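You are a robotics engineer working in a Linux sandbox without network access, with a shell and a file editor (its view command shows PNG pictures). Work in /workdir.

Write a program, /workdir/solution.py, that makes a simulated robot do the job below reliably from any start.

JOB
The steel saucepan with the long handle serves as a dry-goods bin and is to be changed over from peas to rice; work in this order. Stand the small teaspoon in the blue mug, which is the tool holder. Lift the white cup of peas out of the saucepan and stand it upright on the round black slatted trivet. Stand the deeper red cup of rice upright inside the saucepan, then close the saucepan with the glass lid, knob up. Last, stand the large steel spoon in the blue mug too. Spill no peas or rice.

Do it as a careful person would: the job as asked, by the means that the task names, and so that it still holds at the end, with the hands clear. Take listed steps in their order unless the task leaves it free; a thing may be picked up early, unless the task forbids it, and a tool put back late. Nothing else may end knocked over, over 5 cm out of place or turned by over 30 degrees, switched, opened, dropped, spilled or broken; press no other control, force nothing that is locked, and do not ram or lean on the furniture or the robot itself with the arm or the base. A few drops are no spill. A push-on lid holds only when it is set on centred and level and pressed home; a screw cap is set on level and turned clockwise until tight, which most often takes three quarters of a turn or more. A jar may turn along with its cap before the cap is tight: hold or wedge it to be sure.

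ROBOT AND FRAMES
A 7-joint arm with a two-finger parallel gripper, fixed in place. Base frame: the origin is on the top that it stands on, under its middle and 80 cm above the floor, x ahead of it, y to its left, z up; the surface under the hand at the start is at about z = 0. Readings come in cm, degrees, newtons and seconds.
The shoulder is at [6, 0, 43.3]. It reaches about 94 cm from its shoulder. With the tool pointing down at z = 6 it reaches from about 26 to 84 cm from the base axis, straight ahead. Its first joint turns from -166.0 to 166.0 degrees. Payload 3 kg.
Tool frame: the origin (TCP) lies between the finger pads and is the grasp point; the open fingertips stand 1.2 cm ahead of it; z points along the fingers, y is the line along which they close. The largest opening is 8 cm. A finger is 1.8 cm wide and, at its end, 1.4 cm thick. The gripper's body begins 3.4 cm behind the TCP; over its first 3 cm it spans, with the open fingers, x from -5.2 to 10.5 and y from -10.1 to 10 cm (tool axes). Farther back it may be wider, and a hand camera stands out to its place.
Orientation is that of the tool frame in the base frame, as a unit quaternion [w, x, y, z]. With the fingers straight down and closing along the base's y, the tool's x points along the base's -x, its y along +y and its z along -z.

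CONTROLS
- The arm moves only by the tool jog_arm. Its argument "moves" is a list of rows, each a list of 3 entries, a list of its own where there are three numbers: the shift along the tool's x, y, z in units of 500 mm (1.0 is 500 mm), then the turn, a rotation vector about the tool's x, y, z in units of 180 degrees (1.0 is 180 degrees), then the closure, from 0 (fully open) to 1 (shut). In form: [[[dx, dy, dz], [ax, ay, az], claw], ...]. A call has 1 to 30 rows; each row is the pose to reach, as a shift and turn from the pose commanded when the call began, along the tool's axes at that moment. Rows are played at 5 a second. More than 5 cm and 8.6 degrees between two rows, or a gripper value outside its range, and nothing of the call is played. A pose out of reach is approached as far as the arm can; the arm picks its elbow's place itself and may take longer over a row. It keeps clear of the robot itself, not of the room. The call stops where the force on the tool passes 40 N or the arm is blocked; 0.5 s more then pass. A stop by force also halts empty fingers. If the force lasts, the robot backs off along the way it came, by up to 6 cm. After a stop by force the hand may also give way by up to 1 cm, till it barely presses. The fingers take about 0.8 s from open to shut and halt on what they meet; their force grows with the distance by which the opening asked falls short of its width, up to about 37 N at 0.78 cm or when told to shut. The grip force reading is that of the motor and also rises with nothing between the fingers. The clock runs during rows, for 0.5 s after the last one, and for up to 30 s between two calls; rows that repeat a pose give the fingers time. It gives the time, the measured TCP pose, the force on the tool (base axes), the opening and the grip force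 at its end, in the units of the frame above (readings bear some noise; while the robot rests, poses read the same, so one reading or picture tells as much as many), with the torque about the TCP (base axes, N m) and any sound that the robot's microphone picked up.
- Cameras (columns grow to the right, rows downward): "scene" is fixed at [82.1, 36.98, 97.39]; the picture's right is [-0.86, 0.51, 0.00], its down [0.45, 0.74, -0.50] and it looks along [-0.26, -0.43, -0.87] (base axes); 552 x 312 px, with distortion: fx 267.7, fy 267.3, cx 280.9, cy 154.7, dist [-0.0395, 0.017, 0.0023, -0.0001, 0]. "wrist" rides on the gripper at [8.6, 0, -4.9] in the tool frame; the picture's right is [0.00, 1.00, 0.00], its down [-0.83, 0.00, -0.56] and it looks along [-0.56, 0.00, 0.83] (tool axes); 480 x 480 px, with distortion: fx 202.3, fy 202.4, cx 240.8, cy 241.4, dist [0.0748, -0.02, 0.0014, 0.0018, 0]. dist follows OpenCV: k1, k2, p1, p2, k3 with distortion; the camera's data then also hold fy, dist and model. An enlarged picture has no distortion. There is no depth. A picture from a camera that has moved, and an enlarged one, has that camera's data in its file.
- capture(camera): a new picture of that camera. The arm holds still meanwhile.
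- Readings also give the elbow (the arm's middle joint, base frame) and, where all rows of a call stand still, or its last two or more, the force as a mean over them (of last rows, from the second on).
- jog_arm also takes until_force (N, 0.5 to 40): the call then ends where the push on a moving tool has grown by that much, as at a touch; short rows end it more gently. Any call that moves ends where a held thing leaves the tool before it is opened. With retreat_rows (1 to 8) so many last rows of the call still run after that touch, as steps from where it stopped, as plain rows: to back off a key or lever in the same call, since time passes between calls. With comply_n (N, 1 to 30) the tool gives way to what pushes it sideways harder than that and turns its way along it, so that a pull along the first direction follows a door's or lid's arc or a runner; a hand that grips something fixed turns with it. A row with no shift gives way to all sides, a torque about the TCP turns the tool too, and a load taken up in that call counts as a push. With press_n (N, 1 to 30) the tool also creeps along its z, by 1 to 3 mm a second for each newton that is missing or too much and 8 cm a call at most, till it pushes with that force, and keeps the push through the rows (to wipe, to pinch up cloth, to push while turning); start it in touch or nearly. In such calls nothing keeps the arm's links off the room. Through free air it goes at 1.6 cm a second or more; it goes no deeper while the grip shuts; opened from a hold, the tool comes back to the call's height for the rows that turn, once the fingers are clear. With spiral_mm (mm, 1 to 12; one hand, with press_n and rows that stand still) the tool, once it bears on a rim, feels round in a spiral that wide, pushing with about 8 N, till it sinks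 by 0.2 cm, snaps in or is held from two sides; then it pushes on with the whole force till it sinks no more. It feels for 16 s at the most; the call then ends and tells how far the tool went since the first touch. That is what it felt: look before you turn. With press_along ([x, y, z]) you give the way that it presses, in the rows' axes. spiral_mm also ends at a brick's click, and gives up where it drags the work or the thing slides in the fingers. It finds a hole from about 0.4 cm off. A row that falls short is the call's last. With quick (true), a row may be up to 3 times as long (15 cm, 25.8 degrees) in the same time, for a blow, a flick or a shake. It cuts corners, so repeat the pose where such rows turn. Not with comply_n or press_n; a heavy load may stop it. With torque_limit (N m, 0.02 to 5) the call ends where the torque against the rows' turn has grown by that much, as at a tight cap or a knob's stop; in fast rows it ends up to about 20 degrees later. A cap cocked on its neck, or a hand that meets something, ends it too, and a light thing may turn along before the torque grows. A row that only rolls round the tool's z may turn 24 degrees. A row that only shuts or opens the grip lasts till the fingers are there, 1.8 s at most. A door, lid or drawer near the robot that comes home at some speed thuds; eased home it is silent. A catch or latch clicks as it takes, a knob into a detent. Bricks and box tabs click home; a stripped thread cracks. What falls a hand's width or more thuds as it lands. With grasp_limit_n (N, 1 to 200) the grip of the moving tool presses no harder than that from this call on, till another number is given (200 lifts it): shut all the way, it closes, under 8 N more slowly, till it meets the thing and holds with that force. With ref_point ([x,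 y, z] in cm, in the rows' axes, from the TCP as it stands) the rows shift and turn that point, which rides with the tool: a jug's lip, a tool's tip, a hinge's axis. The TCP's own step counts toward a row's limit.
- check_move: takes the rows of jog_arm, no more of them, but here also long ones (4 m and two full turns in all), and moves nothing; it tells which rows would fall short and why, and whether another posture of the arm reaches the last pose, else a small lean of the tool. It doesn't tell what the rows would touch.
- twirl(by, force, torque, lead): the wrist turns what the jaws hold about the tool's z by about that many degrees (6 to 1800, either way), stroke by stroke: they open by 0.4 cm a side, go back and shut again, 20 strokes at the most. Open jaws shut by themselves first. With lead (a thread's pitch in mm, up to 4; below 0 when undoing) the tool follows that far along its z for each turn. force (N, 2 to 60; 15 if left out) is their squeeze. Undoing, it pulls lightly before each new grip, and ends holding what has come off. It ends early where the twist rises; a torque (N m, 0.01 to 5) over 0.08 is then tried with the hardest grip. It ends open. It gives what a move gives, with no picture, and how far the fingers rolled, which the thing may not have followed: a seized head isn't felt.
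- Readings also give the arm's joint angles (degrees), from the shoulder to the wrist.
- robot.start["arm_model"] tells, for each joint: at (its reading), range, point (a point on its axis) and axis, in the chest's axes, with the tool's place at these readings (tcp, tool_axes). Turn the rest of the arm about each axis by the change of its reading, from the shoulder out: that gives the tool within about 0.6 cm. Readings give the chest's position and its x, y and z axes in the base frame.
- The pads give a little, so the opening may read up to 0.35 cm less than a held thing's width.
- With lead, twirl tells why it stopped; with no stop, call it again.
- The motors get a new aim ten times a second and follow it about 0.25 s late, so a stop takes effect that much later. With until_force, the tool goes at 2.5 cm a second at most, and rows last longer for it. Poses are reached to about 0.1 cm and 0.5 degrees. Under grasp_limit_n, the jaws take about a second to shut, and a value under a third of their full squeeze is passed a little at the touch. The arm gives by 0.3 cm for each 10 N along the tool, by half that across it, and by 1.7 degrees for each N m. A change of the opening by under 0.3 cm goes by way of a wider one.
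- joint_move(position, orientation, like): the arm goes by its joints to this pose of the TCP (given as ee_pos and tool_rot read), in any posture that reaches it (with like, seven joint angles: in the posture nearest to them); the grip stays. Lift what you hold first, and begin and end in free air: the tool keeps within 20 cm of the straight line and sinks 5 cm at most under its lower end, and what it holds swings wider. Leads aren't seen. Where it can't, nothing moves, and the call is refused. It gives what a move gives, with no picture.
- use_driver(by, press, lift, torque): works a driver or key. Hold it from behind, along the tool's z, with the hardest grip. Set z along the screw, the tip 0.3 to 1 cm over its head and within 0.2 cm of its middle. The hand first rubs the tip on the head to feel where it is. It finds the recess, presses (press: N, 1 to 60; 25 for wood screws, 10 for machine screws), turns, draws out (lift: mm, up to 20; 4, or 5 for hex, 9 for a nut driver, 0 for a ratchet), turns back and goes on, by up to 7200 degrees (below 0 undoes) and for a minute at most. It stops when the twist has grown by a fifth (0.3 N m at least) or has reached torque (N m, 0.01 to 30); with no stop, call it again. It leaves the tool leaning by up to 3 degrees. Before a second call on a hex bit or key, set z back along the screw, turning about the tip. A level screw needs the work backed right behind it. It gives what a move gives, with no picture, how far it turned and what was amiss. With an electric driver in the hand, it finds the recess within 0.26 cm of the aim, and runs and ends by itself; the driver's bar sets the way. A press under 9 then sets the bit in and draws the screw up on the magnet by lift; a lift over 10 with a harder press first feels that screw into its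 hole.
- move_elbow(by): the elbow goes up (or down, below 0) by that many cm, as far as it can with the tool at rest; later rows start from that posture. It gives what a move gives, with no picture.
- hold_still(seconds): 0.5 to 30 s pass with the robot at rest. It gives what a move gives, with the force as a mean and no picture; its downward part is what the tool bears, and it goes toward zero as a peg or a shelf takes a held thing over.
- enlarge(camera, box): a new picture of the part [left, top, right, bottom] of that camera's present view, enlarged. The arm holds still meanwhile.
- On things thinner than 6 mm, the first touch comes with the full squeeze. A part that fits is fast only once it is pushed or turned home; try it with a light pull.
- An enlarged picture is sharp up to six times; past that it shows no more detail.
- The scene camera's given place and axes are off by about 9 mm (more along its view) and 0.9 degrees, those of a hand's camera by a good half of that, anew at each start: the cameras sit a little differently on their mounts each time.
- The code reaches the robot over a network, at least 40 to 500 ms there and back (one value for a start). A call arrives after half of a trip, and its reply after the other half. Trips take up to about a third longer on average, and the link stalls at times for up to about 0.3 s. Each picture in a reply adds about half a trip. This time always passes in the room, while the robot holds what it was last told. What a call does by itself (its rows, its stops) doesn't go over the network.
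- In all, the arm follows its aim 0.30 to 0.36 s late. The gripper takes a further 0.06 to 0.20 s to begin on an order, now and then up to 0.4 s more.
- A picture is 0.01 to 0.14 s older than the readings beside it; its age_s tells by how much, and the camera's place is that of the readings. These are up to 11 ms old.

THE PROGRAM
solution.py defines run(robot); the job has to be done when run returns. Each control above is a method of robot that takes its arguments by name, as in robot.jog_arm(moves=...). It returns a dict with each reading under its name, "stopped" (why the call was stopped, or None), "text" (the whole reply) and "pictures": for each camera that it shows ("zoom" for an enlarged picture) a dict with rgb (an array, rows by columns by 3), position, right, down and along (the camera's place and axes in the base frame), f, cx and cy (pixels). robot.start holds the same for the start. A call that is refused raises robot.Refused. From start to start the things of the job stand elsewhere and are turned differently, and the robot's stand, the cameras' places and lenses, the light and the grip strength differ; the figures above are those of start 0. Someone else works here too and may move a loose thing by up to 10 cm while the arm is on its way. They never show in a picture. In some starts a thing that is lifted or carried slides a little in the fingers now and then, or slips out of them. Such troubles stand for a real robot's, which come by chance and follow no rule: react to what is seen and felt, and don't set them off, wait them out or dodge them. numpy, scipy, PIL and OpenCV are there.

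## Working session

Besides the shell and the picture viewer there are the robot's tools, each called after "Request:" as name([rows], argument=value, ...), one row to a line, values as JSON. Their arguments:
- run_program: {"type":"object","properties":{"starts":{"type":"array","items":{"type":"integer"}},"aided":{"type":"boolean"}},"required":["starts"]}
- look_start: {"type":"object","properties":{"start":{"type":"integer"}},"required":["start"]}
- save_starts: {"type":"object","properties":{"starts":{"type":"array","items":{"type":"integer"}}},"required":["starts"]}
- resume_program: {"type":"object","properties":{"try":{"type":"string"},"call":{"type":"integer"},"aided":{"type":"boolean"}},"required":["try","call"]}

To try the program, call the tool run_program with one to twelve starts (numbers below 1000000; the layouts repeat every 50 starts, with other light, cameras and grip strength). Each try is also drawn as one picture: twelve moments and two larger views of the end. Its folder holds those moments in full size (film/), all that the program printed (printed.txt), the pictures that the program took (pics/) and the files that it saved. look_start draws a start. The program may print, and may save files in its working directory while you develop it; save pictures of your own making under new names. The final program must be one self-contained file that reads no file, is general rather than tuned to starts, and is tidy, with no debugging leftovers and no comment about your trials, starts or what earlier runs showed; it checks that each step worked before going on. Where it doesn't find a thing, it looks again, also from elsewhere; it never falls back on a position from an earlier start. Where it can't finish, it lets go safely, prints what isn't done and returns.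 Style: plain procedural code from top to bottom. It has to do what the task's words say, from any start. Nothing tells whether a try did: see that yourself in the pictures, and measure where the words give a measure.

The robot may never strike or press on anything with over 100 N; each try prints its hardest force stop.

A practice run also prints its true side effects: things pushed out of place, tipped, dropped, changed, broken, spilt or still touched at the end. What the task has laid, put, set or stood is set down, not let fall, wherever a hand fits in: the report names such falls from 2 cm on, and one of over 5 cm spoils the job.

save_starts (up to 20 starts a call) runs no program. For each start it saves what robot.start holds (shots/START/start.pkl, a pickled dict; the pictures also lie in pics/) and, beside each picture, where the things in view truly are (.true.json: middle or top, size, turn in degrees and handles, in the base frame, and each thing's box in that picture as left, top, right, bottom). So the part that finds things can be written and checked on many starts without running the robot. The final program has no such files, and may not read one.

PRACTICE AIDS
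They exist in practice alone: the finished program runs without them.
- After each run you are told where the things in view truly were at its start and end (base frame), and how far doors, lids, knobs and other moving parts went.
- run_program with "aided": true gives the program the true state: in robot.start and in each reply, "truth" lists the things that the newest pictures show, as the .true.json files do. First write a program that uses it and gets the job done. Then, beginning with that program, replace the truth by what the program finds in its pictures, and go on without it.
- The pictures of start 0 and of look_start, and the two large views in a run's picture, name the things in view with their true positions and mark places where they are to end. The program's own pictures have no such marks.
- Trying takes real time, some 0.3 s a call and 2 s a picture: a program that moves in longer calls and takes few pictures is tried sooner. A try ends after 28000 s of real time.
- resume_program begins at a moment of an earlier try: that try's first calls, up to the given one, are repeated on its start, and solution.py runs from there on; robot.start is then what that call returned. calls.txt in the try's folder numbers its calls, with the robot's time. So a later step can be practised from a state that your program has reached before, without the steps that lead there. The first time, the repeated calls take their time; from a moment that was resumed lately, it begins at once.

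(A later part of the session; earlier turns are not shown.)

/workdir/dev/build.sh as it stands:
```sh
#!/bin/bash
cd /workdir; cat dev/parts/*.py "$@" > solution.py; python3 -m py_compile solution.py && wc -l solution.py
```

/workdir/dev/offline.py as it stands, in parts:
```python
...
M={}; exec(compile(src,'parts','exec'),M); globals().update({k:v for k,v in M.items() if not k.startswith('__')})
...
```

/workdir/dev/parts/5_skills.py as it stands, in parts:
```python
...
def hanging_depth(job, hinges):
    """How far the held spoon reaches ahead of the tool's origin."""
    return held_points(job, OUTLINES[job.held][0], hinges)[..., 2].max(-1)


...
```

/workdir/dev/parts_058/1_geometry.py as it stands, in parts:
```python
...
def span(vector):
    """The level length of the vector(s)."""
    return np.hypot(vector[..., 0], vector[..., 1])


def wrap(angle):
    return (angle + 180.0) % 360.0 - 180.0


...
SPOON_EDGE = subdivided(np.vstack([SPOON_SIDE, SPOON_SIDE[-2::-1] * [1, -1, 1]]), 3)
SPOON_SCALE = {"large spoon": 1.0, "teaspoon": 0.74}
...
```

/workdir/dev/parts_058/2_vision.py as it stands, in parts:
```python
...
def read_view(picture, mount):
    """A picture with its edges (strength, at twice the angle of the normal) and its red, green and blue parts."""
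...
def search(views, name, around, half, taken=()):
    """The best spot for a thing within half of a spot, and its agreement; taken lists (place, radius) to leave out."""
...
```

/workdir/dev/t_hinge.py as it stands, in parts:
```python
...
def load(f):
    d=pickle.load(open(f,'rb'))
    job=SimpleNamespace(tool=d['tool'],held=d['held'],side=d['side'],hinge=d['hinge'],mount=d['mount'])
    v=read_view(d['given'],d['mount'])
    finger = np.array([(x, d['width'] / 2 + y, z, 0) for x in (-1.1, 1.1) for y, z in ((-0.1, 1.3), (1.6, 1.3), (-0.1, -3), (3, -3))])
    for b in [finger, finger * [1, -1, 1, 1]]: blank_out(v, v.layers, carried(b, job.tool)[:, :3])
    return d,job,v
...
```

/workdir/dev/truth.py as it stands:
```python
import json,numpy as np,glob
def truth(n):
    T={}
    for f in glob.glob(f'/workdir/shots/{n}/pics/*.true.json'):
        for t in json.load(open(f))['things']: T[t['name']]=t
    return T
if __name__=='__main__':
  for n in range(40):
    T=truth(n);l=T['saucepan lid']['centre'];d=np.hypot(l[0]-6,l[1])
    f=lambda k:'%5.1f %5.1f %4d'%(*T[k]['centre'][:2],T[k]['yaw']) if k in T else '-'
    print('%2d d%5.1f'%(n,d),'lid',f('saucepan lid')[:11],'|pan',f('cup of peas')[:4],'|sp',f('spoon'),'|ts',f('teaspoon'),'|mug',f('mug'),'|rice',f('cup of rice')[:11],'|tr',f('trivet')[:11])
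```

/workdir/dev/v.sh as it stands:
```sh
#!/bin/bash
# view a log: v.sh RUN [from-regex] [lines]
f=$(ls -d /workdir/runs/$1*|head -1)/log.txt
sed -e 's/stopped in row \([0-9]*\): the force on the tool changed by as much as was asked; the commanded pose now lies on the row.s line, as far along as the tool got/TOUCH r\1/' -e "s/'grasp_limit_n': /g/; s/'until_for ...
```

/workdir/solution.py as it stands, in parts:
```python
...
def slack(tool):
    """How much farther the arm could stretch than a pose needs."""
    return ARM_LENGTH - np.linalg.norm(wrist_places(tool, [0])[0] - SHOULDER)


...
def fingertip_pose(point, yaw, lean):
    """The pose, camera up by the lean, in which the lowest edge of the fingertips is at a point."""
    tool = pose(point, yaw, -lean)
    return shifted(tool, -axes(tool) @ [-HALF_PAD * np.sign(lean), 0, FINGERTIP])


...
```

```bash
cd /workdir; dev/v.sh 061_start32 'lower<make_stroke' 200 200 | grep -E 'make_stroke|plan_stroke' | head -50; cat dev/t_lever.py; python3 dev/truth.py | head -60
```

```text
211 lower<make_stroke {u5} [80.59,8.92,1.85] F [0.0,-0.2,-0.4] w 0.28 
212 make_stroke<walk_lid {u8} [85.61,9.47,1.9] F [-0.5,0.0,-0.1] w 0.28 spoon([96.2,11.2,0.9],-171.0,0)
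213 make_stroke<walk_lid [87.6,9.96,3.49] F [1.1,0.1,1.0] w 0.28 
214 touch<make_stroke {u3} [87.67,9.88,2.94] F [0.5,0.5,0.6] w 0.28 TOUCH r6 spoon([96.3,11.2,1.0],-171.0,2)
215 rub<make_stroke {p13} [87.85,9.93,2.77] F [-2.9,-1.8,11.4] w 0.3 saucepanlid([110.0,5.1,3.2],-86.0,2) spoon([96.5,11.2,1.3],-171.0,4)
216 rub<make_stroke {p13} [83.16,10.67,2.36] F [4.2,-0.9,13.0] w 0.3 saucepanlid([108.1,2.4,4.6],-62.0,13) spoon([91.7,9.3,2.6],171.0,15)
217 rub<make_stroke {p3} [82.98,10.7,2.88] F [2.4,0.9,5.3] w 0.29 saucepanlid([107.4,2.8,2.9],-61.0,0) spoon([91.6,9.2,1.0],171.0,3)
218 rub<make_stroke {p3} [77.24,11.8,2.4] F [-0.8,-0.3,2.6] w 0.29 spoon([85.7,10.3,3.0],171.0,17)
219 make_stroke<walk_lid [77.22,11.78,3.51] F [-0.1,-0.1,-0.3] w 0.29 spoon([86.0,10.3,0.9],171.0,0)
 * plan_stroke (-55,35,5,-28,25,array([104.6, -1.3, 0. ])) 1.3s
 * plan_stroke (-52,25,4,-18,25,array([ 1.053e+02,-1.000e-01, 0.000e+00])) 0.0s
241 travel<make_stroke [78.1,7.34,4.39] F [0.3,-0.8,0.3] w 0.13 
243 lower<make_stroke {u5} [78.35,7.04,1.8] F [0.7,-0.1,-0.4] w 0.13 
244 make_stroke<walk_lid {u8} [82.33,7.42,1.88] F [-0.1,-0.7,0.8] w 0.13 spoon([93.0,8.6,0.9],-174.0,0)
245 make_stroke<walk_lid [84.35,7.7,3.39] F [0.3,0.2,0.2] w 0.13 
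246 touch<make_stroke {u3} [84.28,7.89,2.93] F [-0.5,-0.5,0.7] w 0.13 TOUCH r6 spoon([93.0,8.6,1.0],-173.0,2)
247 rub<make_stroke {p13} [84.39,7.88,2.74] F [-4.6,0.8,11.8] w 0.13 saucepanlid([107.5,2.7,3.3],-61.0,3) spoon([93.1,8.6,1.3],-173.0,5)
248 rub<make_stroke {p13} [81.01,8.81,2.34] F [2.2,-2.3,13.8] w 0.13 saucepanlid([106.0,-0.2,4.7],-36.0,13) spoon([89.3,6.4,2.6],166.0,15)
249 rub<make_stroke {p3} [80.77,8.85,2.86] F [3.8,-0.6,6.0] w 0.14 f0.6 saucepanlid([105.3,0.1,2.9],-35.0,0) spoon([89.2,6.4,1.0],165.0,4)
250 rub<make_stroke {p3} [75.28,10.45,2.36] F [-0.4,-0.8,2.8] w 0.14 spoon([83.4,7.9,3.0],165.0,18)
251 make_stroke<walk_lid [75.28,10.54,3.54] F [-0.6,1.1,0.0] w 0.13 spoon([83.6,7.7,0.9],164.0,0)
 * plan_stroke (35,-25,-25,-3,18,array([104. , 3.5, 0. ])) 2.2s
 * plan_stroke (31,-25,-24,0,25,array([104.2, 3.5, 0. ])) 0.0s
273 travel<make_stroke [75.81,5.4,4.57] F [-0.6,-1.2,-0.6] w 0.25 
275 lower<make_stroke {u5} [76.28,4.86,1.8] F [0.9,0.7,-0.5] w 0.25 
276 make_stroke<walk_lid {u8} [79.58,3.46,1.69] F [-0.4,-0.1,0.4] w 0.25 spoon([89.5,-0.6,0.9],156.0,2)
277 make_stroke<walk_lid [81.57,2.59,3.36] F [0.3,0.3,0.6] w 0.25 spoon([89.5,-0.6,0.9],156.0,4)
278 touch<make_stroke {u3} [81.57,2.6,2.94] F [-0.7,-0.2,0.9] w 0.25 TOUCH r6 spoon([89.5,-0.6,1.0],156.0,2)
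279 rub<make_stroke {p13} [81.66,2.63,2.73] F [-3.9,-0.6,12.6] w 0.25 saucepanlid([105.4,0.2,3.3],-35.0,3) spoon([89.6,-0.6,1.3],156.0,5)
280 rub<make_stroke {p13} [78.3,2.6,2.53] F [4.3,0.5,13.3] w 0.25 saucepanlid([104.8,3.7,4.2],-63.0,10) spoon([86.7,2.9,2.2],180.0,11)
281 rub<make_stroke {p3} [78.0,2.55,2.92] F [1.9,0.2,4.1] w 0.25 saucepanlid([104.2,3.6,2.9],-62.0,0) spoon([86.5,2.9,1.0],180.0,2)
282 rub<make_stroke {p3} [72.41,2.55,2.45] F [0.1,0.0,1.6] w 0.25 f0.5 spoon([80.8,2.9,2.9],180.0,17)
283 make_stroke<walk_lid [72.41,2.55,3.54] F [-0.9,-0.2,-0.3] w 0.25 spoon([81.0,2.8,0.9],179.0,0)
 * plan_stroke (-55,35,5,-28,25,array([101.4, -0.6, 0. ])) 1.3s
 * plan_stroke (-56,35,5,-27,25,array([101.4, -0.4, 0. ])) 0.0s
305 travel<make_stroke [74.91,7.67,4.46] F [-0.4,-0.2,-0.7] w 0.13 
307 lower<make_stroke {u5} [74.96,7.67,1.93] F [1.0,-0.1,-0.1] w 0.13 
308 make_stroke<walk_lid {u8} [79.49,8.34,1.71] F [-0.4,0.1,0.5] w 0.13 spoon([90.1,9.6,0.9],-173.0,0)
309 make_stroke<walk_lid [81.58,8.49,3.33] F [0.0,-0.4,-0.4] w 0.13 
310 touch<make_stroke {u3} [81.66,8.49,2.94] F [1.3,-0.7,1.2] w 0.13 TOUCH r7 spoon([90.1,9.7,1.0],-173.0,2)
311 rub<make_stroke {p13} [81.69,8.47,2.79] F [-3.0,-0.2,11.5] w 0.13 saucepanlid([104.3,3.6,3.1],-62.0,1) spoon([90.1,9.7,1.2],-173.0,3)
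312 rub<make_stroke {p13} [77.47,9.88,2.5] F [2.0,-3.2,13.4] w 0.13 saucepanlid([102.0,-0.6,4.3],-27.0,10) spoon([85.2,6.5,2.2],155.0,12)
313 rub<make_stroke {p3} [77.38,9.9,2.92] F [2.3,-1.0,5.4] w 0.13 f0.5 saucepanlid([101.4,-0.4,2.9],-27.0,0) spoon([85.2,6.5,1.0],155.0,2)
314 rub<make_stroke {p3} [72.13,12.33,2.44] F [0.3,-0.7,2.6] w 0.13 spoon([79.7,9.0,3.0],156.0,18)
315 make_stroke<walk_lid [72.1,12.32,3.52] F [-0.4,0.0,-0.2] w 0.13 spoon([80.0,8.8,0.9],155.0,0)
 * plan_stroke (35,-25,-25,-3,34,array([100.1, 3. , 0. ])) 2.3s
 * plan_stroke (36,-25,-25,-3,25,array([100.1, 3. , 0. ])) 0.0s
337 travel<make_stroke [72.39,4.72,4.3] F [-0.4,-0.5,0.4] w 0.17 
339 lower<make_stroke {u5} [72.36,4.6,1.73] F [0.1,-0.5,-1.0] w 0.17 
340 make_stroke<walk_lid {u8} [76.23,2.82,2.06] F [0.2,0.0,-0.1] w 0.17 spoon([86.0,-1.7,0.9],155.0,0)

def true_spots(job):
    for a, b in (("large spoon", "spoon"), ("lid", "saucepan lid")):
        c, yaw, tilt = TRUE(b); job.spots[a] = np.r_[c[:2], 0, yaw]

def on_spoon(spot, x, z, lean=40):
    return fingertip_pose(placed(np.array([[x, 0, z]]), spot)[0], spot[3] % 360, lean)

def lever_stroke(job, t, swing, hd=0, force=12, px=8.8, deep=8.15):
    true_spots(job)
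    lid = job.spots["lid"]; ahead = outward(lid); toward = ahead + t; heading = ahead + hd
    end = lid[:3] - (deep + 0.6) * unit(toward)       # centre of the handle's round end
    goal = np.r_[end - 8.9 * unit(heading), heading + 180]
    wait = goal - np.r_[2.5 * unit(heading), 0]
    for _ in range(3):
        spot = job.spots["large spoon"]
        off = placed(np.array([[-8.9, 0, 0]]), spot)[0] - placed(np.array([[-8.9, 0, 0]]), wait)[0]
        L('  off', _r(off, 2), _r(wrap(spot[3] - wait[3])))
        if abs(off @ unit(heading + 90)) < 0.4 and abs(off @ unit(heading)) < 1 and abs(wrap(spot[3] - wait[3])) < 4: break
        a, b = on_spoon(spot, 6.2, 1.4), on_spoon(wait, 6.2, 1.4)
        go(job, shifted(a, 1.0 * UP), step=2)
        touch(job, shifted(a, -UP), 2)
        press = dict(press_n=4, press_along=(-UP @ axes(job.tool)).tolist())
        jog(job, rest=4, **press)
        back = shifted(a, (job.tool[2] - a[2]) * UP - (1.5 * unit(heading) if distance(a) > 80 else 0))
        jog(job, back, shifted(b, (job.tool[2] - b[2]) * UP), step=0.6, turn=2.5, rest=2, **press)
        jog(job, shifted(job.tool, 1.2 * UP), step=0.6)
        true_spots(job)
    spot = job.spots["large spoon"]; heading = spot[3] + 180
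    tip = placed(np.array([[-8.9, 0, 0]]), spot)[0]
    s = np.arange(0, 6, 0.02); gaps = span(tip + s[:, None] * unit(heading) - lid[:3]) - 0.6
    s = s[np.argmax(gaps < deep)]
    goal = spot + np.r_[s * unit(heading), 0]
    L('  push', s, 'slack', slack(on_spoon(goal, px, 1.4)), slack(on_spoon(goal, px, 1.0)))
    go(job, on_spoon(spot, 11, 2.4), on_spoon(spot, 11, 0.6), step=1)
    go(job, on_spoon(goal, 10.3, 0.6), step=0.3, rest=2)
    go(job, on_spoon(goal, 10.6, 0.7), on_spoon(goal, 10.5, 2.0), on_spoon(goal, px, 2.0), step=0.6)
    true_spots(job); goal = job.spots["large spoon"]; lid = job.spots["lid"]
    tip = placed(np.array([[-8.9, 0, 0]]), goal)[0]
    L('  engaged r', span(tip - lid[:3]) - 0.6)
    touch(job, on_spoon(goal, px, 0.5), 3)
    press = dict(press_n=force, press_along=(-UP @ axes(job.tool)).tolist())
    jog(job, rest=6, **press)
    job.robot.capture(camera="wrist")
    toward = bearing(lid[:3] - tip); far = lid[:3] + SKIRT * unit(toward); arm = span(far - tip)
    bottom = placed(np.array([[6.5, 0, 0]]), goal)[0]
    z = job.tool[2]
    for part in (0.25, 0.5, 0.75, 1):
        e = far - arm * unit(toward + swing * part)
        h = bearing(e - bottom); bottom = e - 15.4 * unit(h)
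        p = on_spoon(np.r_[e - 8.9 * unit(h), h + 180], px, 1.4); p[2] = job.tool[2]
        L('  want end', _r(e, 2), 'heading', _r(h))
        jog(job, p, step=0.3, turn=1.5, rest=1, **press)
    job.robot.capture(camera="wrist")
    jog(job, shifted(job.tool, 0.6 * UP), shifted(job.tool, 1.6 * UP - 0.5 * unit(heading)), step=0.25)
    true_spots(job)
    L('  ===> d', _r(distance(job.spots["lid"]), 2), _r(job.spots["lid"]))

def run(robot):
    robot = _Spy(robot)
    job = SimpleNamespace(robot=robot, mount=np.zeros(6), spots={}, in_mug=[], held=None, load=None, opening=FINGERS_TOGETHER)
    joints = robot.start["joint angles"]
    note(job, robot.start, joints[0] + joints[2] - joints[6])
    go(job, shifted(job.tool, (45 - job.tool[2]) * UP))
    go(job, pose([60, 0, 40], 90), pose([70, 0, 20], 180, -40))
    robot.move_elbow(by=30)
    robot.capture(camera="wrist")
    try:
        for a in STROKES: lever_stroke(job, *a)
    except Trouble as e: L('TROUBLE', e)
    jog(job, shifted(job.tool, [-5, 0, 10]))
STROKES = [(22, -24, -6), (-25, 26, 0)]
 0 d 85.2 lid  91.0   5.1 |pan  67. |sp  65.5   7.0  106 |ts  70.4  -6.0   -3 |mug  83.8 -22.1 -116 |rice  49.4 -23.4 |tr  28.8   2.9
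 1 d 84.8 lid  90.8   0.3 |pan  57. |sp  59.3   4.5  143 |ts  76.0   4.2  -95 |mug  75.0 -22.8  -90 |rice  40.6 -30.6 |tr  28.5   0.3
 2 d113.1 lid 119.1  -0.5 |pan  77. |sp  80.0  -6.5    2 |ts  85.3   1.9    6 |mug  92.5 -19.9  -86 |rice  60.0 -20.8 |tr  45.6   5.2
 3 d 90.3 lid  96.3   1.9 |pan  62. |sp  61.3   2.1  -75 |ts  74.0   3.0  180 |mug  80.0 -22.8  -90 |rice  44.2 -11.2 |tr  25.9   2.2
 4 d100.3 lid 106.3   2.9 |pan  67. |sp  57.8   5.1   73 |ts  70.7   9.7  -37 |mug  85.0 -22.8  -90 |rice  51.0 -13.0 |tr  33.6   0.1
 5 d109.3 lid 115.3   2.8 |pan  67. |sp  69.7  -0.1  180 |ts  84.1   4.9   88 |mug  85.0 -22.8  -90 |rice  49.4 -26.3 |tr  33.8  -7.7
 6 d 92.1 lid  98.1   0.8 |pan  57. |sp  66.1  -5.4   -5 |ts  60.9   8.6   43 |mug  75.7 -19.5  -87 |rice  41.6 -18.1 |tr  26.7   0.7
 7 d 96.5 lid 102.5   0.3 |pan  62. |sp  64.7  -0.1  180 |ts  70.3   9.3 -149 |mug  77.5 -21.0 -103 |rice  45.2 -20.5 |tr  27.1   7.4
 8 d 87.5 lid  93.5   0.9 |pan  57. |sp  51.5  -1.4  -21 |ts  73.3  -1.5   92 |mug  73.2 -19.3  -73 |rice  41.3 -26.4 |tr  29.6   1.5
 9 d 83.3 lid  89.3   1.6 |pan  57. |sp  55.2   2.9   78 |ts  69.3   5.9   62 |mug  75.0 -22.8  -90 |rice  39.3 -18.4 |tr  40.0   3.0
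10 d 93.2 lid  99.1   5.1 |pan  52. |sp  60.1  -4.8   11 |ts  81.6  -0.4 -116 |mug  68.0 -22.0   93 |rice  34.4 -20.6 |tr  26.8   1.4
11 d 81.6 lid  87.5   4.6 |pan  47. |sp  49.7   0.0 -180 |ts  65.8  -1.1  -92 |mug  65.0 -22.8  -90 |rice  31.0 -13.0 |tr  30.0   3.0
12 d105.5 lid  74.2  80.5 |pan  60. |sp  57.5  50.4   43 |ts  53.7  58.0 -135 |mug  76.2  44.0  -45 |rice  50.1  19.8 |tr  15.7  22.9
13 d 90.6 lid  96.5   4.0 |pan  57. |sp  56.9   3.4  -50 |ts  79.3   5.7   79 |mug  75.0 -22.8  -90 |rice  41.7 -33.6 |tr  26.2   2.5
14 d108.1 lid 114.0   3.3 |pan  77. |sp  69.3   4.2 -125 |ts  82.1   0.0  -79 |mug  92.3 -25.1  -92 |rice  59.5 -21.8 |tr  40.1   2.4
15 d 79.5 lid  85.4   3.1 |pan  47. |sp  56.6   9.0   -7 |ts  54.9   0.2   -4 |mug  64.0 -19.5   83 |rice  29.4 -23.8 |tr  26.8   6.0
16 d 88.4 lid  94.4   1.0 |pan  62. |sp  70.6  -3.6  -12 |ts  65.9   4.9  -11 |mug  80.0 -22.8  -90 |rice  46.5 -16.4 |tr  41.6   3.0
17 d 79.2 lid  85.2   1.5 |pan  47. |sp  49.7  -0.1  180 |ts  56.6  11.9    9 |mug  63.4 -18.3  -93 |rice  30.5 -24.8 |tr  25.7   5.3
18 d 98.9 lid 104.8   4.8 |pan  67. |sp  70.4  -2.6  -21 |ts  78.6   8.7 -167 |mug  85.0 -22.8  -90 |rice  51.0 -13.0 |tr  29.4   4.8
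19 d102.9 lid 108.8   4.0 |pan  67. |sp  65.2   4.8  105 |ts  79.7  -3.5  -10 |mug  85.2 -21.4   94 |rice  51.2 -19.7 |tr  31.4   2.0
20 d 84.4 lid  90.4  -0.7 |pan  57. |sp  55.0   4.9   42 |ts  73.5  -0.8   86 |mug  75.0 -22.8  -90 |rice  41.2 -26.8 |tr  31.6   5.9
21 d 87.9 lid  93.8   3.6 |pan  57. |sp  64.3   9.8  176 |ts  69.0   3.0  180 |mug  72.3 -16.6   98 |rice  40.4 -16.1 |tr  34.9   3.7
22 d101.6 lid 107.6   1.8 |pan  62. |sp  82.4  -4.4  163 |ts  65.3   9.7 -142 |mug  80.0 -22.8  -90 |rice  46.0 -26.0 |tr  24.9   5.4
23 d 87.5 lid  93.5   1.6 |pan  57. |sp  53.0   4.1   48 |ts  77.5   3.3   91 |mug  73.6 -20.0   80 |rice  41.0 -13.0 |tr  29.4   5.7
24 d 83.3 lid  89.2   3.8 |pan  47. |sp  50.8  -2.5   24 |ts  55.7   7.4  176 |mug  63.6 -22.0   97 |rice  30.1 -31.4 |tr  24.1   5.0
25 d104.3 lid  76.4  76.9 |pan  53. |sp  39.0  42.4  140 |ts  64.8  53.9   61 |mug  67.3  36.1 -134 |rice  38.2  19.8 |tr  21.7  29.2
26 d 85.7 lid  91.7  -1.3 |pan  57. |sp  72.2   2.4   74 |ts  50.7   8.1   10 |mug  71.3 -22.6   91 |rice  39.3 -23.2 |tr  25.9   3.4
27 d110.6 lid 116.6   3.2 |pan  77. |sp  79.7  -0.1  180 |ts  86.8   5.8  171 |mug  93.5 -19.2    3 |rice  62.1 -14.4 |tr  38.7   2.1
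28 d110.2 lid 116.2   1.8 |pan  77. |sp  79.7  -0.1  180 |ts  89.0   3.0  180 |mug  91.5 -10.7   85 |rice  61.1 -30.8 |tr  42.8  -7.1
29 d 89.6 lid  95.6   1.2 |pan  57. |sp  56.3   5.1  -98 |ts  75.2   4.6   91 |mug  74.8 -16.1   87 |rice  41.0 -13.0 |tr  32.4   5.1
30 d 86.7 lid  92.7   0.6 |pan  47. |sp  53.3  -4.4  -15 |ts  75.0   4.3  -30 |mug  62.9 -22.8 -180 |rice  29.7 -18.1 |tr  25.4   4.5
31 d107.6 lid 113.5   4.3 |pan  67. |sp  68.1  -3.6    7 |ts  79.0   3.0  180 |mug  85.0 -22.8  -90 |rice  49.4 -16.9 |tr  33.0   1.5
32 d104.0 lid 109.9   5.2 |pan  57. |sp  53.6   4.6  -89 |ts  82.1   3.3    1 |mug  74.2 -16.2 -109 |rice  40.5 -16.2 |tr  36.0   4.1
33 d107.4 lid 113.4   2.0 |pan  62. |sp  68.1  -5.3    2 |ts  63.2   3.4    7 |mug  79.0 -19.8  -71 |rice  46.0 -13.0 |tr  30.6   3.9
34 d 90.9 lid  96.9   1.9 |pan  62. |sp  60.8   5.8   95 |ts  74.1   5.2   85 |mug  80.0 -22.8  -90 |rice  45.8 -11.5 |tr  26.8   4.9
35 d 91.9 lid  97.9   0.4 |pan  57. |sp  59.7  -0.1  180 |ts  57.3   7.7  157 |mug  74.2 -19.4  -82 |rice  41.2 -20.3 |tr  27.0   4.2
36 d 96.5 lid 102.5   2.8 |pan  67. |sp  55.9   2.3 -119 |ts  75.7   9.8 -158 |mug  85.0 -22.8  -90 |rice  49.9 -24.4 |tr  26.8   1.6
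37 d110.8 lid 116.8   0.0 |pan  77. |sp  79.7  -0.1  180 |ts  81.8  10.2  -18 |mug  93.4 -11.4   68 |rice  61.0 -13.0 |tr  50.4   4.9
38 d 87.9 lid  93.8   5.0 |pan  57. |sp  54.5   7.7   25 |ts  73.0   7.2   98 |mug  73.6 -21.5   -3 |rice  39.3 -29.9 |tr  26.4  -5.1
39 d 85.6 lid  91.5   3.0 |pan  62. |sp  52.8   2.9  -72 |ts  70.1  11.6    2 |mug  79.3 -24.1  -84 |rice  44.7 -21.7 |tr  26.5  -0.6
```

```bash
cd /workdir; cat dev/offline.py; cat dev/t_strokes.py; cat dev/ed.py
dev/build.sh >/dev/null; python3 -W ignore -c "
from solution import *
for lean in (18,22,25,28,34,40,45,50):
    print(lean,[ round(max(d for d in np.arange(70,90,.02) if slack(fingertip_pose(np.array([6+d,0,z]),180,lean))>0),2) for z in (.35,.9,1.4)])
"
```

```text
import sys; sys.path.insert(0,'/workdir'); sys.path.insert(0,'/workdir/dev')
import numpy as np, importlib.util
src=''.join(open(f).read() for f in sorted(__import__('glob').glob('/workdir/dev/parts/*.py')))
M={}; exec(compile(src,'parts','exec'),M); globals().update({k:v for k,v in M.items() if not k.startswith('__')})
M['arm_can']=lambda job,stops: True
M['choose']=lambda job,plans: min(plans,key=lambda p:p[0])[1] if plans else None
from truth import truth
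def make(n):
    T=truth(n); c=lambda k,z=0: np.r_[T[k]['centre'][:2],z,0.]
    S={}
    S['pea cup']=c('cup of peas',.5); S['saucepan']=c('cup of peas'); S['rice cup']=c('cup of rice'); S['lid']=c('saucepan lid'); S['trivet']=c('trivet')
    S['mug']=c('mug')-1.9*np.r_[unit(np.float64(T['mug']['yaw'])),0]
    for a,b in (('large spoon','spoon'),('teaspoon','teaspoon')): S[a]=np.r_[T[b]['centre'][:2],0,T[b]['yaw']]
    across=T['saucepan']['yaw']+180.
    job=SimpleNamespace(spots=S,in_mug=[],held=None,load=None,opening=8.,attempt=0,tool=pose([60,0,40],45),edge=np.r_[S['saucepan'][:3]+32.85*unit(np.float64(across)),across])
    S['mug'][3]=T['mug']['yaw']; job.mugyaw=T['mug']['yaw']
    return job
def after_cups(job):
    S=job.spots; S.pop('teaspoon',0); job.in_mug=['teaspoon']
    S['pea cup']=np.r_[S['trivet'][:2],1.8,0]; S['rice cup']=np.r_[S['saucepan'][:2],.5,0]
def after_lid(job): job.spots['lid']=np.r_[job.spots['saucepan'][:2],9.1,0]
def way(job,name):
    if plan_pinch(job,name,HOLDS_FOR_MUG[name]): return '.'
    return 'd' if plan_slide_to_pinch(job,name) else 'X'
import sys,time; sys.path.insert(0,'/workdir/dev')
from offline import *
def apply(job,name,p):
    _,a,b=p; s=job.spots[name]; turn=b[3]-a[3]
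    job.spots[name]=np.r_[(b[:3]+turning(UP,turn)@(s[:3]-a[:3]))[:2],0,s[3]+turn]; job.tool=shifted(b,HOVER)
def walk(job,verbose=True):
    out=''
    for k in range(40):
        if plan_knob_grasp(job): return True,k,out
        p=plan_stroke(job)
        if not p: return False,k,out+'X %s'%job.spots['lid'][:2]
        for i in range(6):
            q=plan_slide_to_wait(job,p[0])
            if q is None: return False,k,out+'NOSLIDE %s %s'%(job.spots['large spoon'].round(),p[0].round())
            apply(job,'large spoon',q); out+='s'
            if apart(job.spots['large spoon'],p[0])<1.5: break
        lid=job.spots['lid']; sp=swing_spots(lid,p[0][3],outward(lid)+job.stroke[0],p[1])
        job.spots['lid']=np.r_[job.stroke[5],0]; job.spots['large spoon']=sp[-1]
        out+='%+d[%.1f %.0f] '%(p[1],distance(job.spots['lid']),depth(job,job.spots['lid']))
    return False,k,out
if __name__=='__main__':
  for n in map(int,sys.argv[1:]):
    job=make(n); after_cups(job); d=distance(job.spots['lid']); t=time.time()
    ok,k,out=walk(job); print(n,'%.1f'%d,out,'|',ok,k,round(time.time()-t),'s',flush=True)
G,V,A,F,S,W,R=['/workdir/dev/parts/'+n for n in ('1_geometry.py','2_vision.py','3_arm.py','4_find.py','5_skills.py','6_walk.py','7_run.py')]
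def sub(p, a, b):
    s=open(p).read(); assert s.count(a)==1, (p,s.count(a),a); open(p,'w').write(s.replace(a,b))
def fn(p, name, text):
    """replace a top-level function"""
    import re
    s=open(p).read(); m=re.search(r'^def %s\(.*?(?=^\n\n\S|\Z)'%name, s, re.S|re.M); assert m, name
    open(p,'w').write(s[:m.start()]+text.lstrip('\n')+s[m.end():])
18 [np.float64(81.84), np.float64(82.04), np.float64(82.22)]
22 [np.float64(82.7), np.float64(82.92), np.float64(83.1)]
25 [np.float64(83.26), np.float64(83.48), np.float64(83.68)]
28 [np.float64(83.76), np.float64(83.98), np.float64(84.18)]
34 [np.float64(84.48), np.float64(84.72), np.float64(84.94)]
40 [np.float64(84.88), np.float64(85.14), np.float64(85.36)]
45 [np.float64(84.92), np.float64(85.2), np.float64(85.44)]
50 [np.float64(84.7), np.float64(85.0), np.float64(85.26)]
```

```bash
cd /workdir; grep -n -E 'spoon\(\[[^]]*\],[-0-9.]*,1[0-9][0-9]\)' runs/*/log.txt | sed -E 's/^(runs[^:]*:[0-9]*):([0-9]*) ([a-z_<]*).*( (tea)?spoon\(\[[^]]*\],[-0-9.]*,1[0-9][0-9]\)).*/\1 \2 \3 \4/' | awk -F'[(,]' '{ if ($4+0<3) print }' | head -20; cat dev/pic.py; ls runs/061_start32/pics | head -5;  ls runs/061_start32/pics | wc -l
```

```text
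runs/035_start9/log.txt:368 319 travel<line_up  spoon([83.9,-19.9,2.8],52.0,175)
runs/050_start4/log.txt:90 79 travel<line_up  teaspoon([59.1,-2.0,0.8],81.0,176)
runs/050_start4/log.txt:122 105 drag<take_spoon  teaspoon([63.1,1.6,0.8],80.0,176)
runs/050_start4/log.txt:139 119 touch<pinch_lightly  teaspoon([63.1,1.5,0.5],80.0,173)
runs/050_start4/log.txt:140 120 pinch_lightly<take_spoon  teaspoon([63.1,1.6,0.6],80.0,177)
runs/050_start4/log.txt:141 121 pinch_lightly<take_spoon  teaspoon([63.1,1.7,0.8],80.0,176)
runs/056_start15/log.txt:92 76 travel<line_up  teaspoon([44.2,-0.4,0.8],33.0,176)
runs/056_start15/log.txt:127 105 drag<take_spoon  teaspoon([33.4,-3.8,0.8],33.0,176)
runs/056_start15/log.txt:128 106 drag<take_spoon  teaspoon([32.1,-4.2,0.8],33.0,176)
runs/056_start15/log.txt:503 457 drag<take_spoon  teaspoon([41.8,1.7,0.8],33.0,176)
runs/056_start15/log.txt:504 458 drag<take_spoon  teaspoon([45.3,3.8,0.8],34.0,176)
runs/056_start15/log.txt:523 475 lower<take_spoon  teaspoon([45.2,3.8,0.6],34.0,177)
runs/056_start15/log.txt:526 477 touch<pinch_lightly  teaspoon([45.2,3.8,0.5],34.0,173)
runs/056_start15/log.txt:527 478 pinch_lightly<take_spoon  teaspoon([45.2,3.8,0.6],34.0,177)
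runs/056_start15/log.txt:528 479 pinch_lightly<take_spoon  teaspoon([45.3,3.8,0.8],34.0,176)
runs/056_start15/log.txt:559 508 lay_down<stand_spoon  teaspoon([64.9,-2.0,1.0],-30.0,175)
runs/056_start15/log.txt:560 509 release<lay_down  teaspoon([64.9,-2.0,0.8],-30.0,176)
runs/056_start15/log.txt:573 520 lower<take_spoon  teaspoon([64.8,-1.9,0.6],-30.0,177)
runs/056_start15/log.txt:576 522 touch<pinch_lightly  teaspoon([64.8,-1.9,0.5],-30.0,173)
runs/056_start15/log.txt:577 523 pinch_lightly<take_spoon  teaspoon([64.8,-1.9,0.6],-30.0,177)
import sys,glob,re
# pic.py RUN call... -> file names of the captures at those call numbers
d=sorted(glob.glob('/workdir/runs/%s*'%sys.argv[1]))[0]
caps=[int(l.split()[0]) for l in open(d+'/calls.txt') if 'capture' in l]
files=sorted(glob.glob(d+'/pics/*_wrist.png'),key=lambda f:int(re.findall(r'(\d+)_wrist',f)[0]))[1:]
for c in sys.argv[2:]:
    k=min(range(len(caps)),key=lambda i:abs(caps[i]-int(c))); print(files[k])
000_scene.json
000_scene.png
000_wrist.json
000_wrist.png
003_wrist.json
194
```

```bash
cd /workdir; cat > dev/t_face.py <<'E'
import sys,re,glob,json; sys.path.insert(0,'/workdir/dev')
from offline import *
from PIL import Image
def pic(f):
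    j=json.load(open(f[:-4]+'.json')); d={k:np.array(v) if isinstance(v,list) else v for k,v in j.items()}; d['rgb']=np.array(Image.open(f).convert('RGB')); return d
for run in sys.argv[1:]:
    d='/workdir/runs/'+run; log=open(d+'/log.txt').read().split('\n')
    caps=[int(l.split()[0]) for l in open(d+'/calls.txt') if 'capture' in l]
    files=sorted(glob.glob(d+'/pics/*_wrist.png'),key=lambda f:int(re.findall(r'(\d+)_wrist',f)[0]))[1:]
    T={}; k=-1; mount=None; done=set(); n=0
    for l in log:
        if re.match(r'\d+ capture',l): k+=1
        m=re.search(r'read_survey \(\[.*?\], (\[.*?\])',l)
        if m: mount=np.array(eval(m.group(1)))
        for m in re.finditer(r' (teaspoon|spoon)\(\[([-\d.]+),([-\d.]+),([-\d.]+)\],([-\d.]+),(\d+)',l): T['large spoon' if m.group(1)=='spoon' else 'teaspoon']=list(map(float,m.groups()[1:]))
        m=re.search(r"search \('(teaspoon|large spoon)'",l)
        if m and mount is not None and (k,m.group(1)) not in done:
            name=m.group(1); done.add((k,name)); t=T.get(name)
            if not t or t[2]>1.5: continue
            v=read_view(pic(files[k]),mount); out=[]; s=SPOON_SCALE[name]
            for foot in (0,1.86*s):
                M['OUTLINES'][name]=[SPOON_EDGE*s@(np.array([[1,0,-.06],[0,-1,0],[0,0,-1]]) if foot else np.eye(3))]
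                sp,sc=search([v],name,np.r_[t[:2],foot,0],3); out.append('%.2f e%.1f %3.0f'%(sc,span(sp[:2]-t[:2]),wrap(sp[3]-t[3])))
            n+=1
            if t[4]>90 or n%3==0: print(run,k,name[:3],'DOWN' if t[4]>90 else 'up  ','camz %2.0f'%v.place[2],' | '.join(out),flush=True)
E
timeout 550 python3 -W ignore dev/t_face.py 050_start4 056_start15 061_start32 2>&1 | head -90
```

```text
050_start4 9 tea up   camz 16 0.45 e0.3  -4 | 0.39 e0.7 -10
050_start4 13 tea DOWN camz 17 0.47 e0.1   1 | 0.58 e0.0  -0
050_start4 14 tea DOWN camz 39 0.42 e0.2  -0 | 0.50 e0.1   0
050_start4 15 tea DOWN camz 17 0.51 e0.1   7 | 0.64 e0.1  -0
050_start4 16 tea DOWN camz  9 0.37 e2.0  18 | 0.57 e0.2  -0
050_start4 17 tea DOWN camz 19 0.46 e0.2   6 | 0.66 e0.1  -0
050_start4 18 tea DOWN camz 16 0.47 e0.2   1 | 0.55 e0.0   0
050_start4 19 tea DOWN camz  8 0.28 e0.1   3 | 0.33 e0.1  -1
050_start4 47 lar up   camz 18 0.75 e0.2   0 | 0.57 e1.2   0
050_start4 62 lar up   camz 16 0.29 e0.6  -6 | 0.30 e0.7   8
050_start4 65 lar up   camz 27 0.53 e0.2  -1 | 0.47 e1.0  -3
050_start4 68 lar up   camz 18 0.74 e0.0  -0 | 0.41 e0.6   0
056_start15 9 tea up   camz 18 0.59 e0.1  -2 | 0.43 e0.4   3
056_start15 12 tea up   camz 16 0.71 e0.2   0 | 0.60 e1.4   0
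056_start15 14 tea DOWN camz 17 0.33 e0.3   1 | 0.40 e0.1  -1
056_start15 15 tea DOWN camz 39 0.50 e0.4  -5 | 0.64 e0.2   1
056_start15 16 tea DOWN camz 30 0.54 e0.2   3 | 0.60 e0.2   0
056_start15 17 tea DOWN camz 18 0.46 e0.5   6 | 0.62 e0.2   0
056_start15 18 tea DOWN camz  9 0.39 e3.9 -170 | 0.61 e0.3  -0
056_start15 19 tea DOWN camz 19 0.47 e0.5   6 | 0.59 e0.1  -0
056_start15 20 tea DOWN camz 16 0.41 e1.1  -2 | 0.54 e0.2   1
056_start15 21 tea DOWN camz 18 0.48 e0.6   6 | 0.62 e0.1   0
056_start15 22 tea DOWN camz  9 0.38 e0.7  11 | 0.66 e0.2  -0
056_start15 23 tea DOWN camz 19 0.48 e0.6   5 | 0.62 e0.1   0
056_start15 24 tea DOWN camz 17 0.42 e1.2  -1 | 0.55 e0.2   1
056_start15 25 tea DOWN camz 17 0.47 e0.6   5 | 0.62 e0.1   0
056_start15 26 tea DOWN camz  9 0.40 e0.6   6 | 0.66 e0.1  -0
056_start15 27 tea DOWN camz 19 0.47 e0.5   5 | 0.60 e0.1   0
056_start15 28 tea DOWN camz 17 0.41 e1.2  -1 | 0.56 e0.2   1
056_start15 29 tea DOWN camz 18 0.47 e0.6   6 | 0.62 e0.1   0
056_start15 30 tea DOWN camz  9 0.37 e0.7  12 | 0.65 e0.2  -0
056_start15 31 tea DOWN camz 19 0.48 e0.6   6 | 0.61 e0.0   0
056_start15 32 tea DOWN camz 16 0.41 e1.2  -1 | 0.54 e0.2   1
056_start15 33 tea DOWN camz 18 0.48 e0.3  -6 | 0.60 e0.2   1
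056_start15 34 tea DOWN camz  9 0.40 e0.7  11 | 0.66 e0.1  -0
056_start15 35 tea DOWN camz 19 0.48 e0.5   5 | 0.67 e0.1   0
056_start15 36 tea DOWN camz 17 0.41 e0.5  -1 | 0.56 e0.2  -0
056_start15 37 tea DOWN camz 39 0.60 e0.3   1 | 0.69 e0.2   0
056_start15 38 tea DOWN camz  8 0.27 e1.9   4 | 0.32 e0.6  -1
056_start15 41 tea DOWN camz 18 0.49 e0.7  -1 | 0.69 e0.1  -0
056_start15 42 tea DOWN camz 17 0.47 e0.7  -1 | 0.69 e0.1  -0
056_start15 43 tea DOWN camz  8 0.24 e0.4  -3 | 0.27 e0.6  -4
056_start15 63 lar up   camz 17 0.71 e0.1  -0 | 0.53 e1.9  -0
061_start32 9 tea DOWN camz 16 0.52 e0.1  -1 | 0.61 e0.1  -1
061_start32 10 tea DOWN camz 40 0.56 e0.3  -1 | 0.60 e0.0   1
061_start32 11 tea DOWN camz 16 0.45 e1.2   2 | 0.65 e0.2   1
061_start32 12 tea DOWN camz  7 0.30 e0.6 -178 | 0.33 e0.7   4
061_start32 29 lar up   camz 17 0.71 e0.1  -0 | 0.56 e1.0   4
061_start32 32 lar up   camz 21 0.71 e0.1   0 | 0.60 e0.9  -2
061_start32 35 lar up   camz 11 0.54 e0.2   0 | 0.40 e0.8  -2
061_start32 38 lar up   camz 26 0.67 e0.2   0 | 0.56 e0.2  -0
061_start32 41 lar up   camz 20 0.74 e0.2  -0 | 0.62 e1.0   0
061_start32 44 lar up   camz 18 0.69 e0.1  -0 | 0.53 e1.0  -0
061_start32 47 lar up   camz 26 0.71 e0.1   1 | 0.62 e0.4   1
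061_start32 50 lar up   camz  9 0.47 e0.2   0 | 0.38 e1.0   2
061_start32 53 lar up   camz 26 0.65 e0.2   1 | 0.56 e0.1   1
061_start32 56 lar up   camz 18 0.69 e0.1  -0 | 0.52 e0.9  -4
061_start32 59 lar up   camz 17 0.79 e0.1   0 | 0.57 e0.8   3
061_start32 62 lar up   camz 26 0.72 e0.1   0 | 0.62 e0.4  -0
061_start32 65 lar up   camz  9 0.39 e0.2   0 | 0.31 e0.9  -4
061_start32 68 lar up   camz 25 0.71 e0.1   0 | 0.61 e0.2   0
061_start32 71 lar up   camz 18 0.75 e0.2  -0 | 0.54 e1.0  -1
061_start32 74 lar up   camz 18 0.68 e0.2   0 | 0.55 e0.8   1
061_start32 77 lar up   camz 26 0.73 e0.2   1 | 0.61 e0.4   0
061_start32 80 lar up   camz  9 0.44 e0.1   1 | 0.41 e1.2   2
061_start32 83 lar up   camz 26 0.67 e0.1   0 | 0.55 e0.3   0
```

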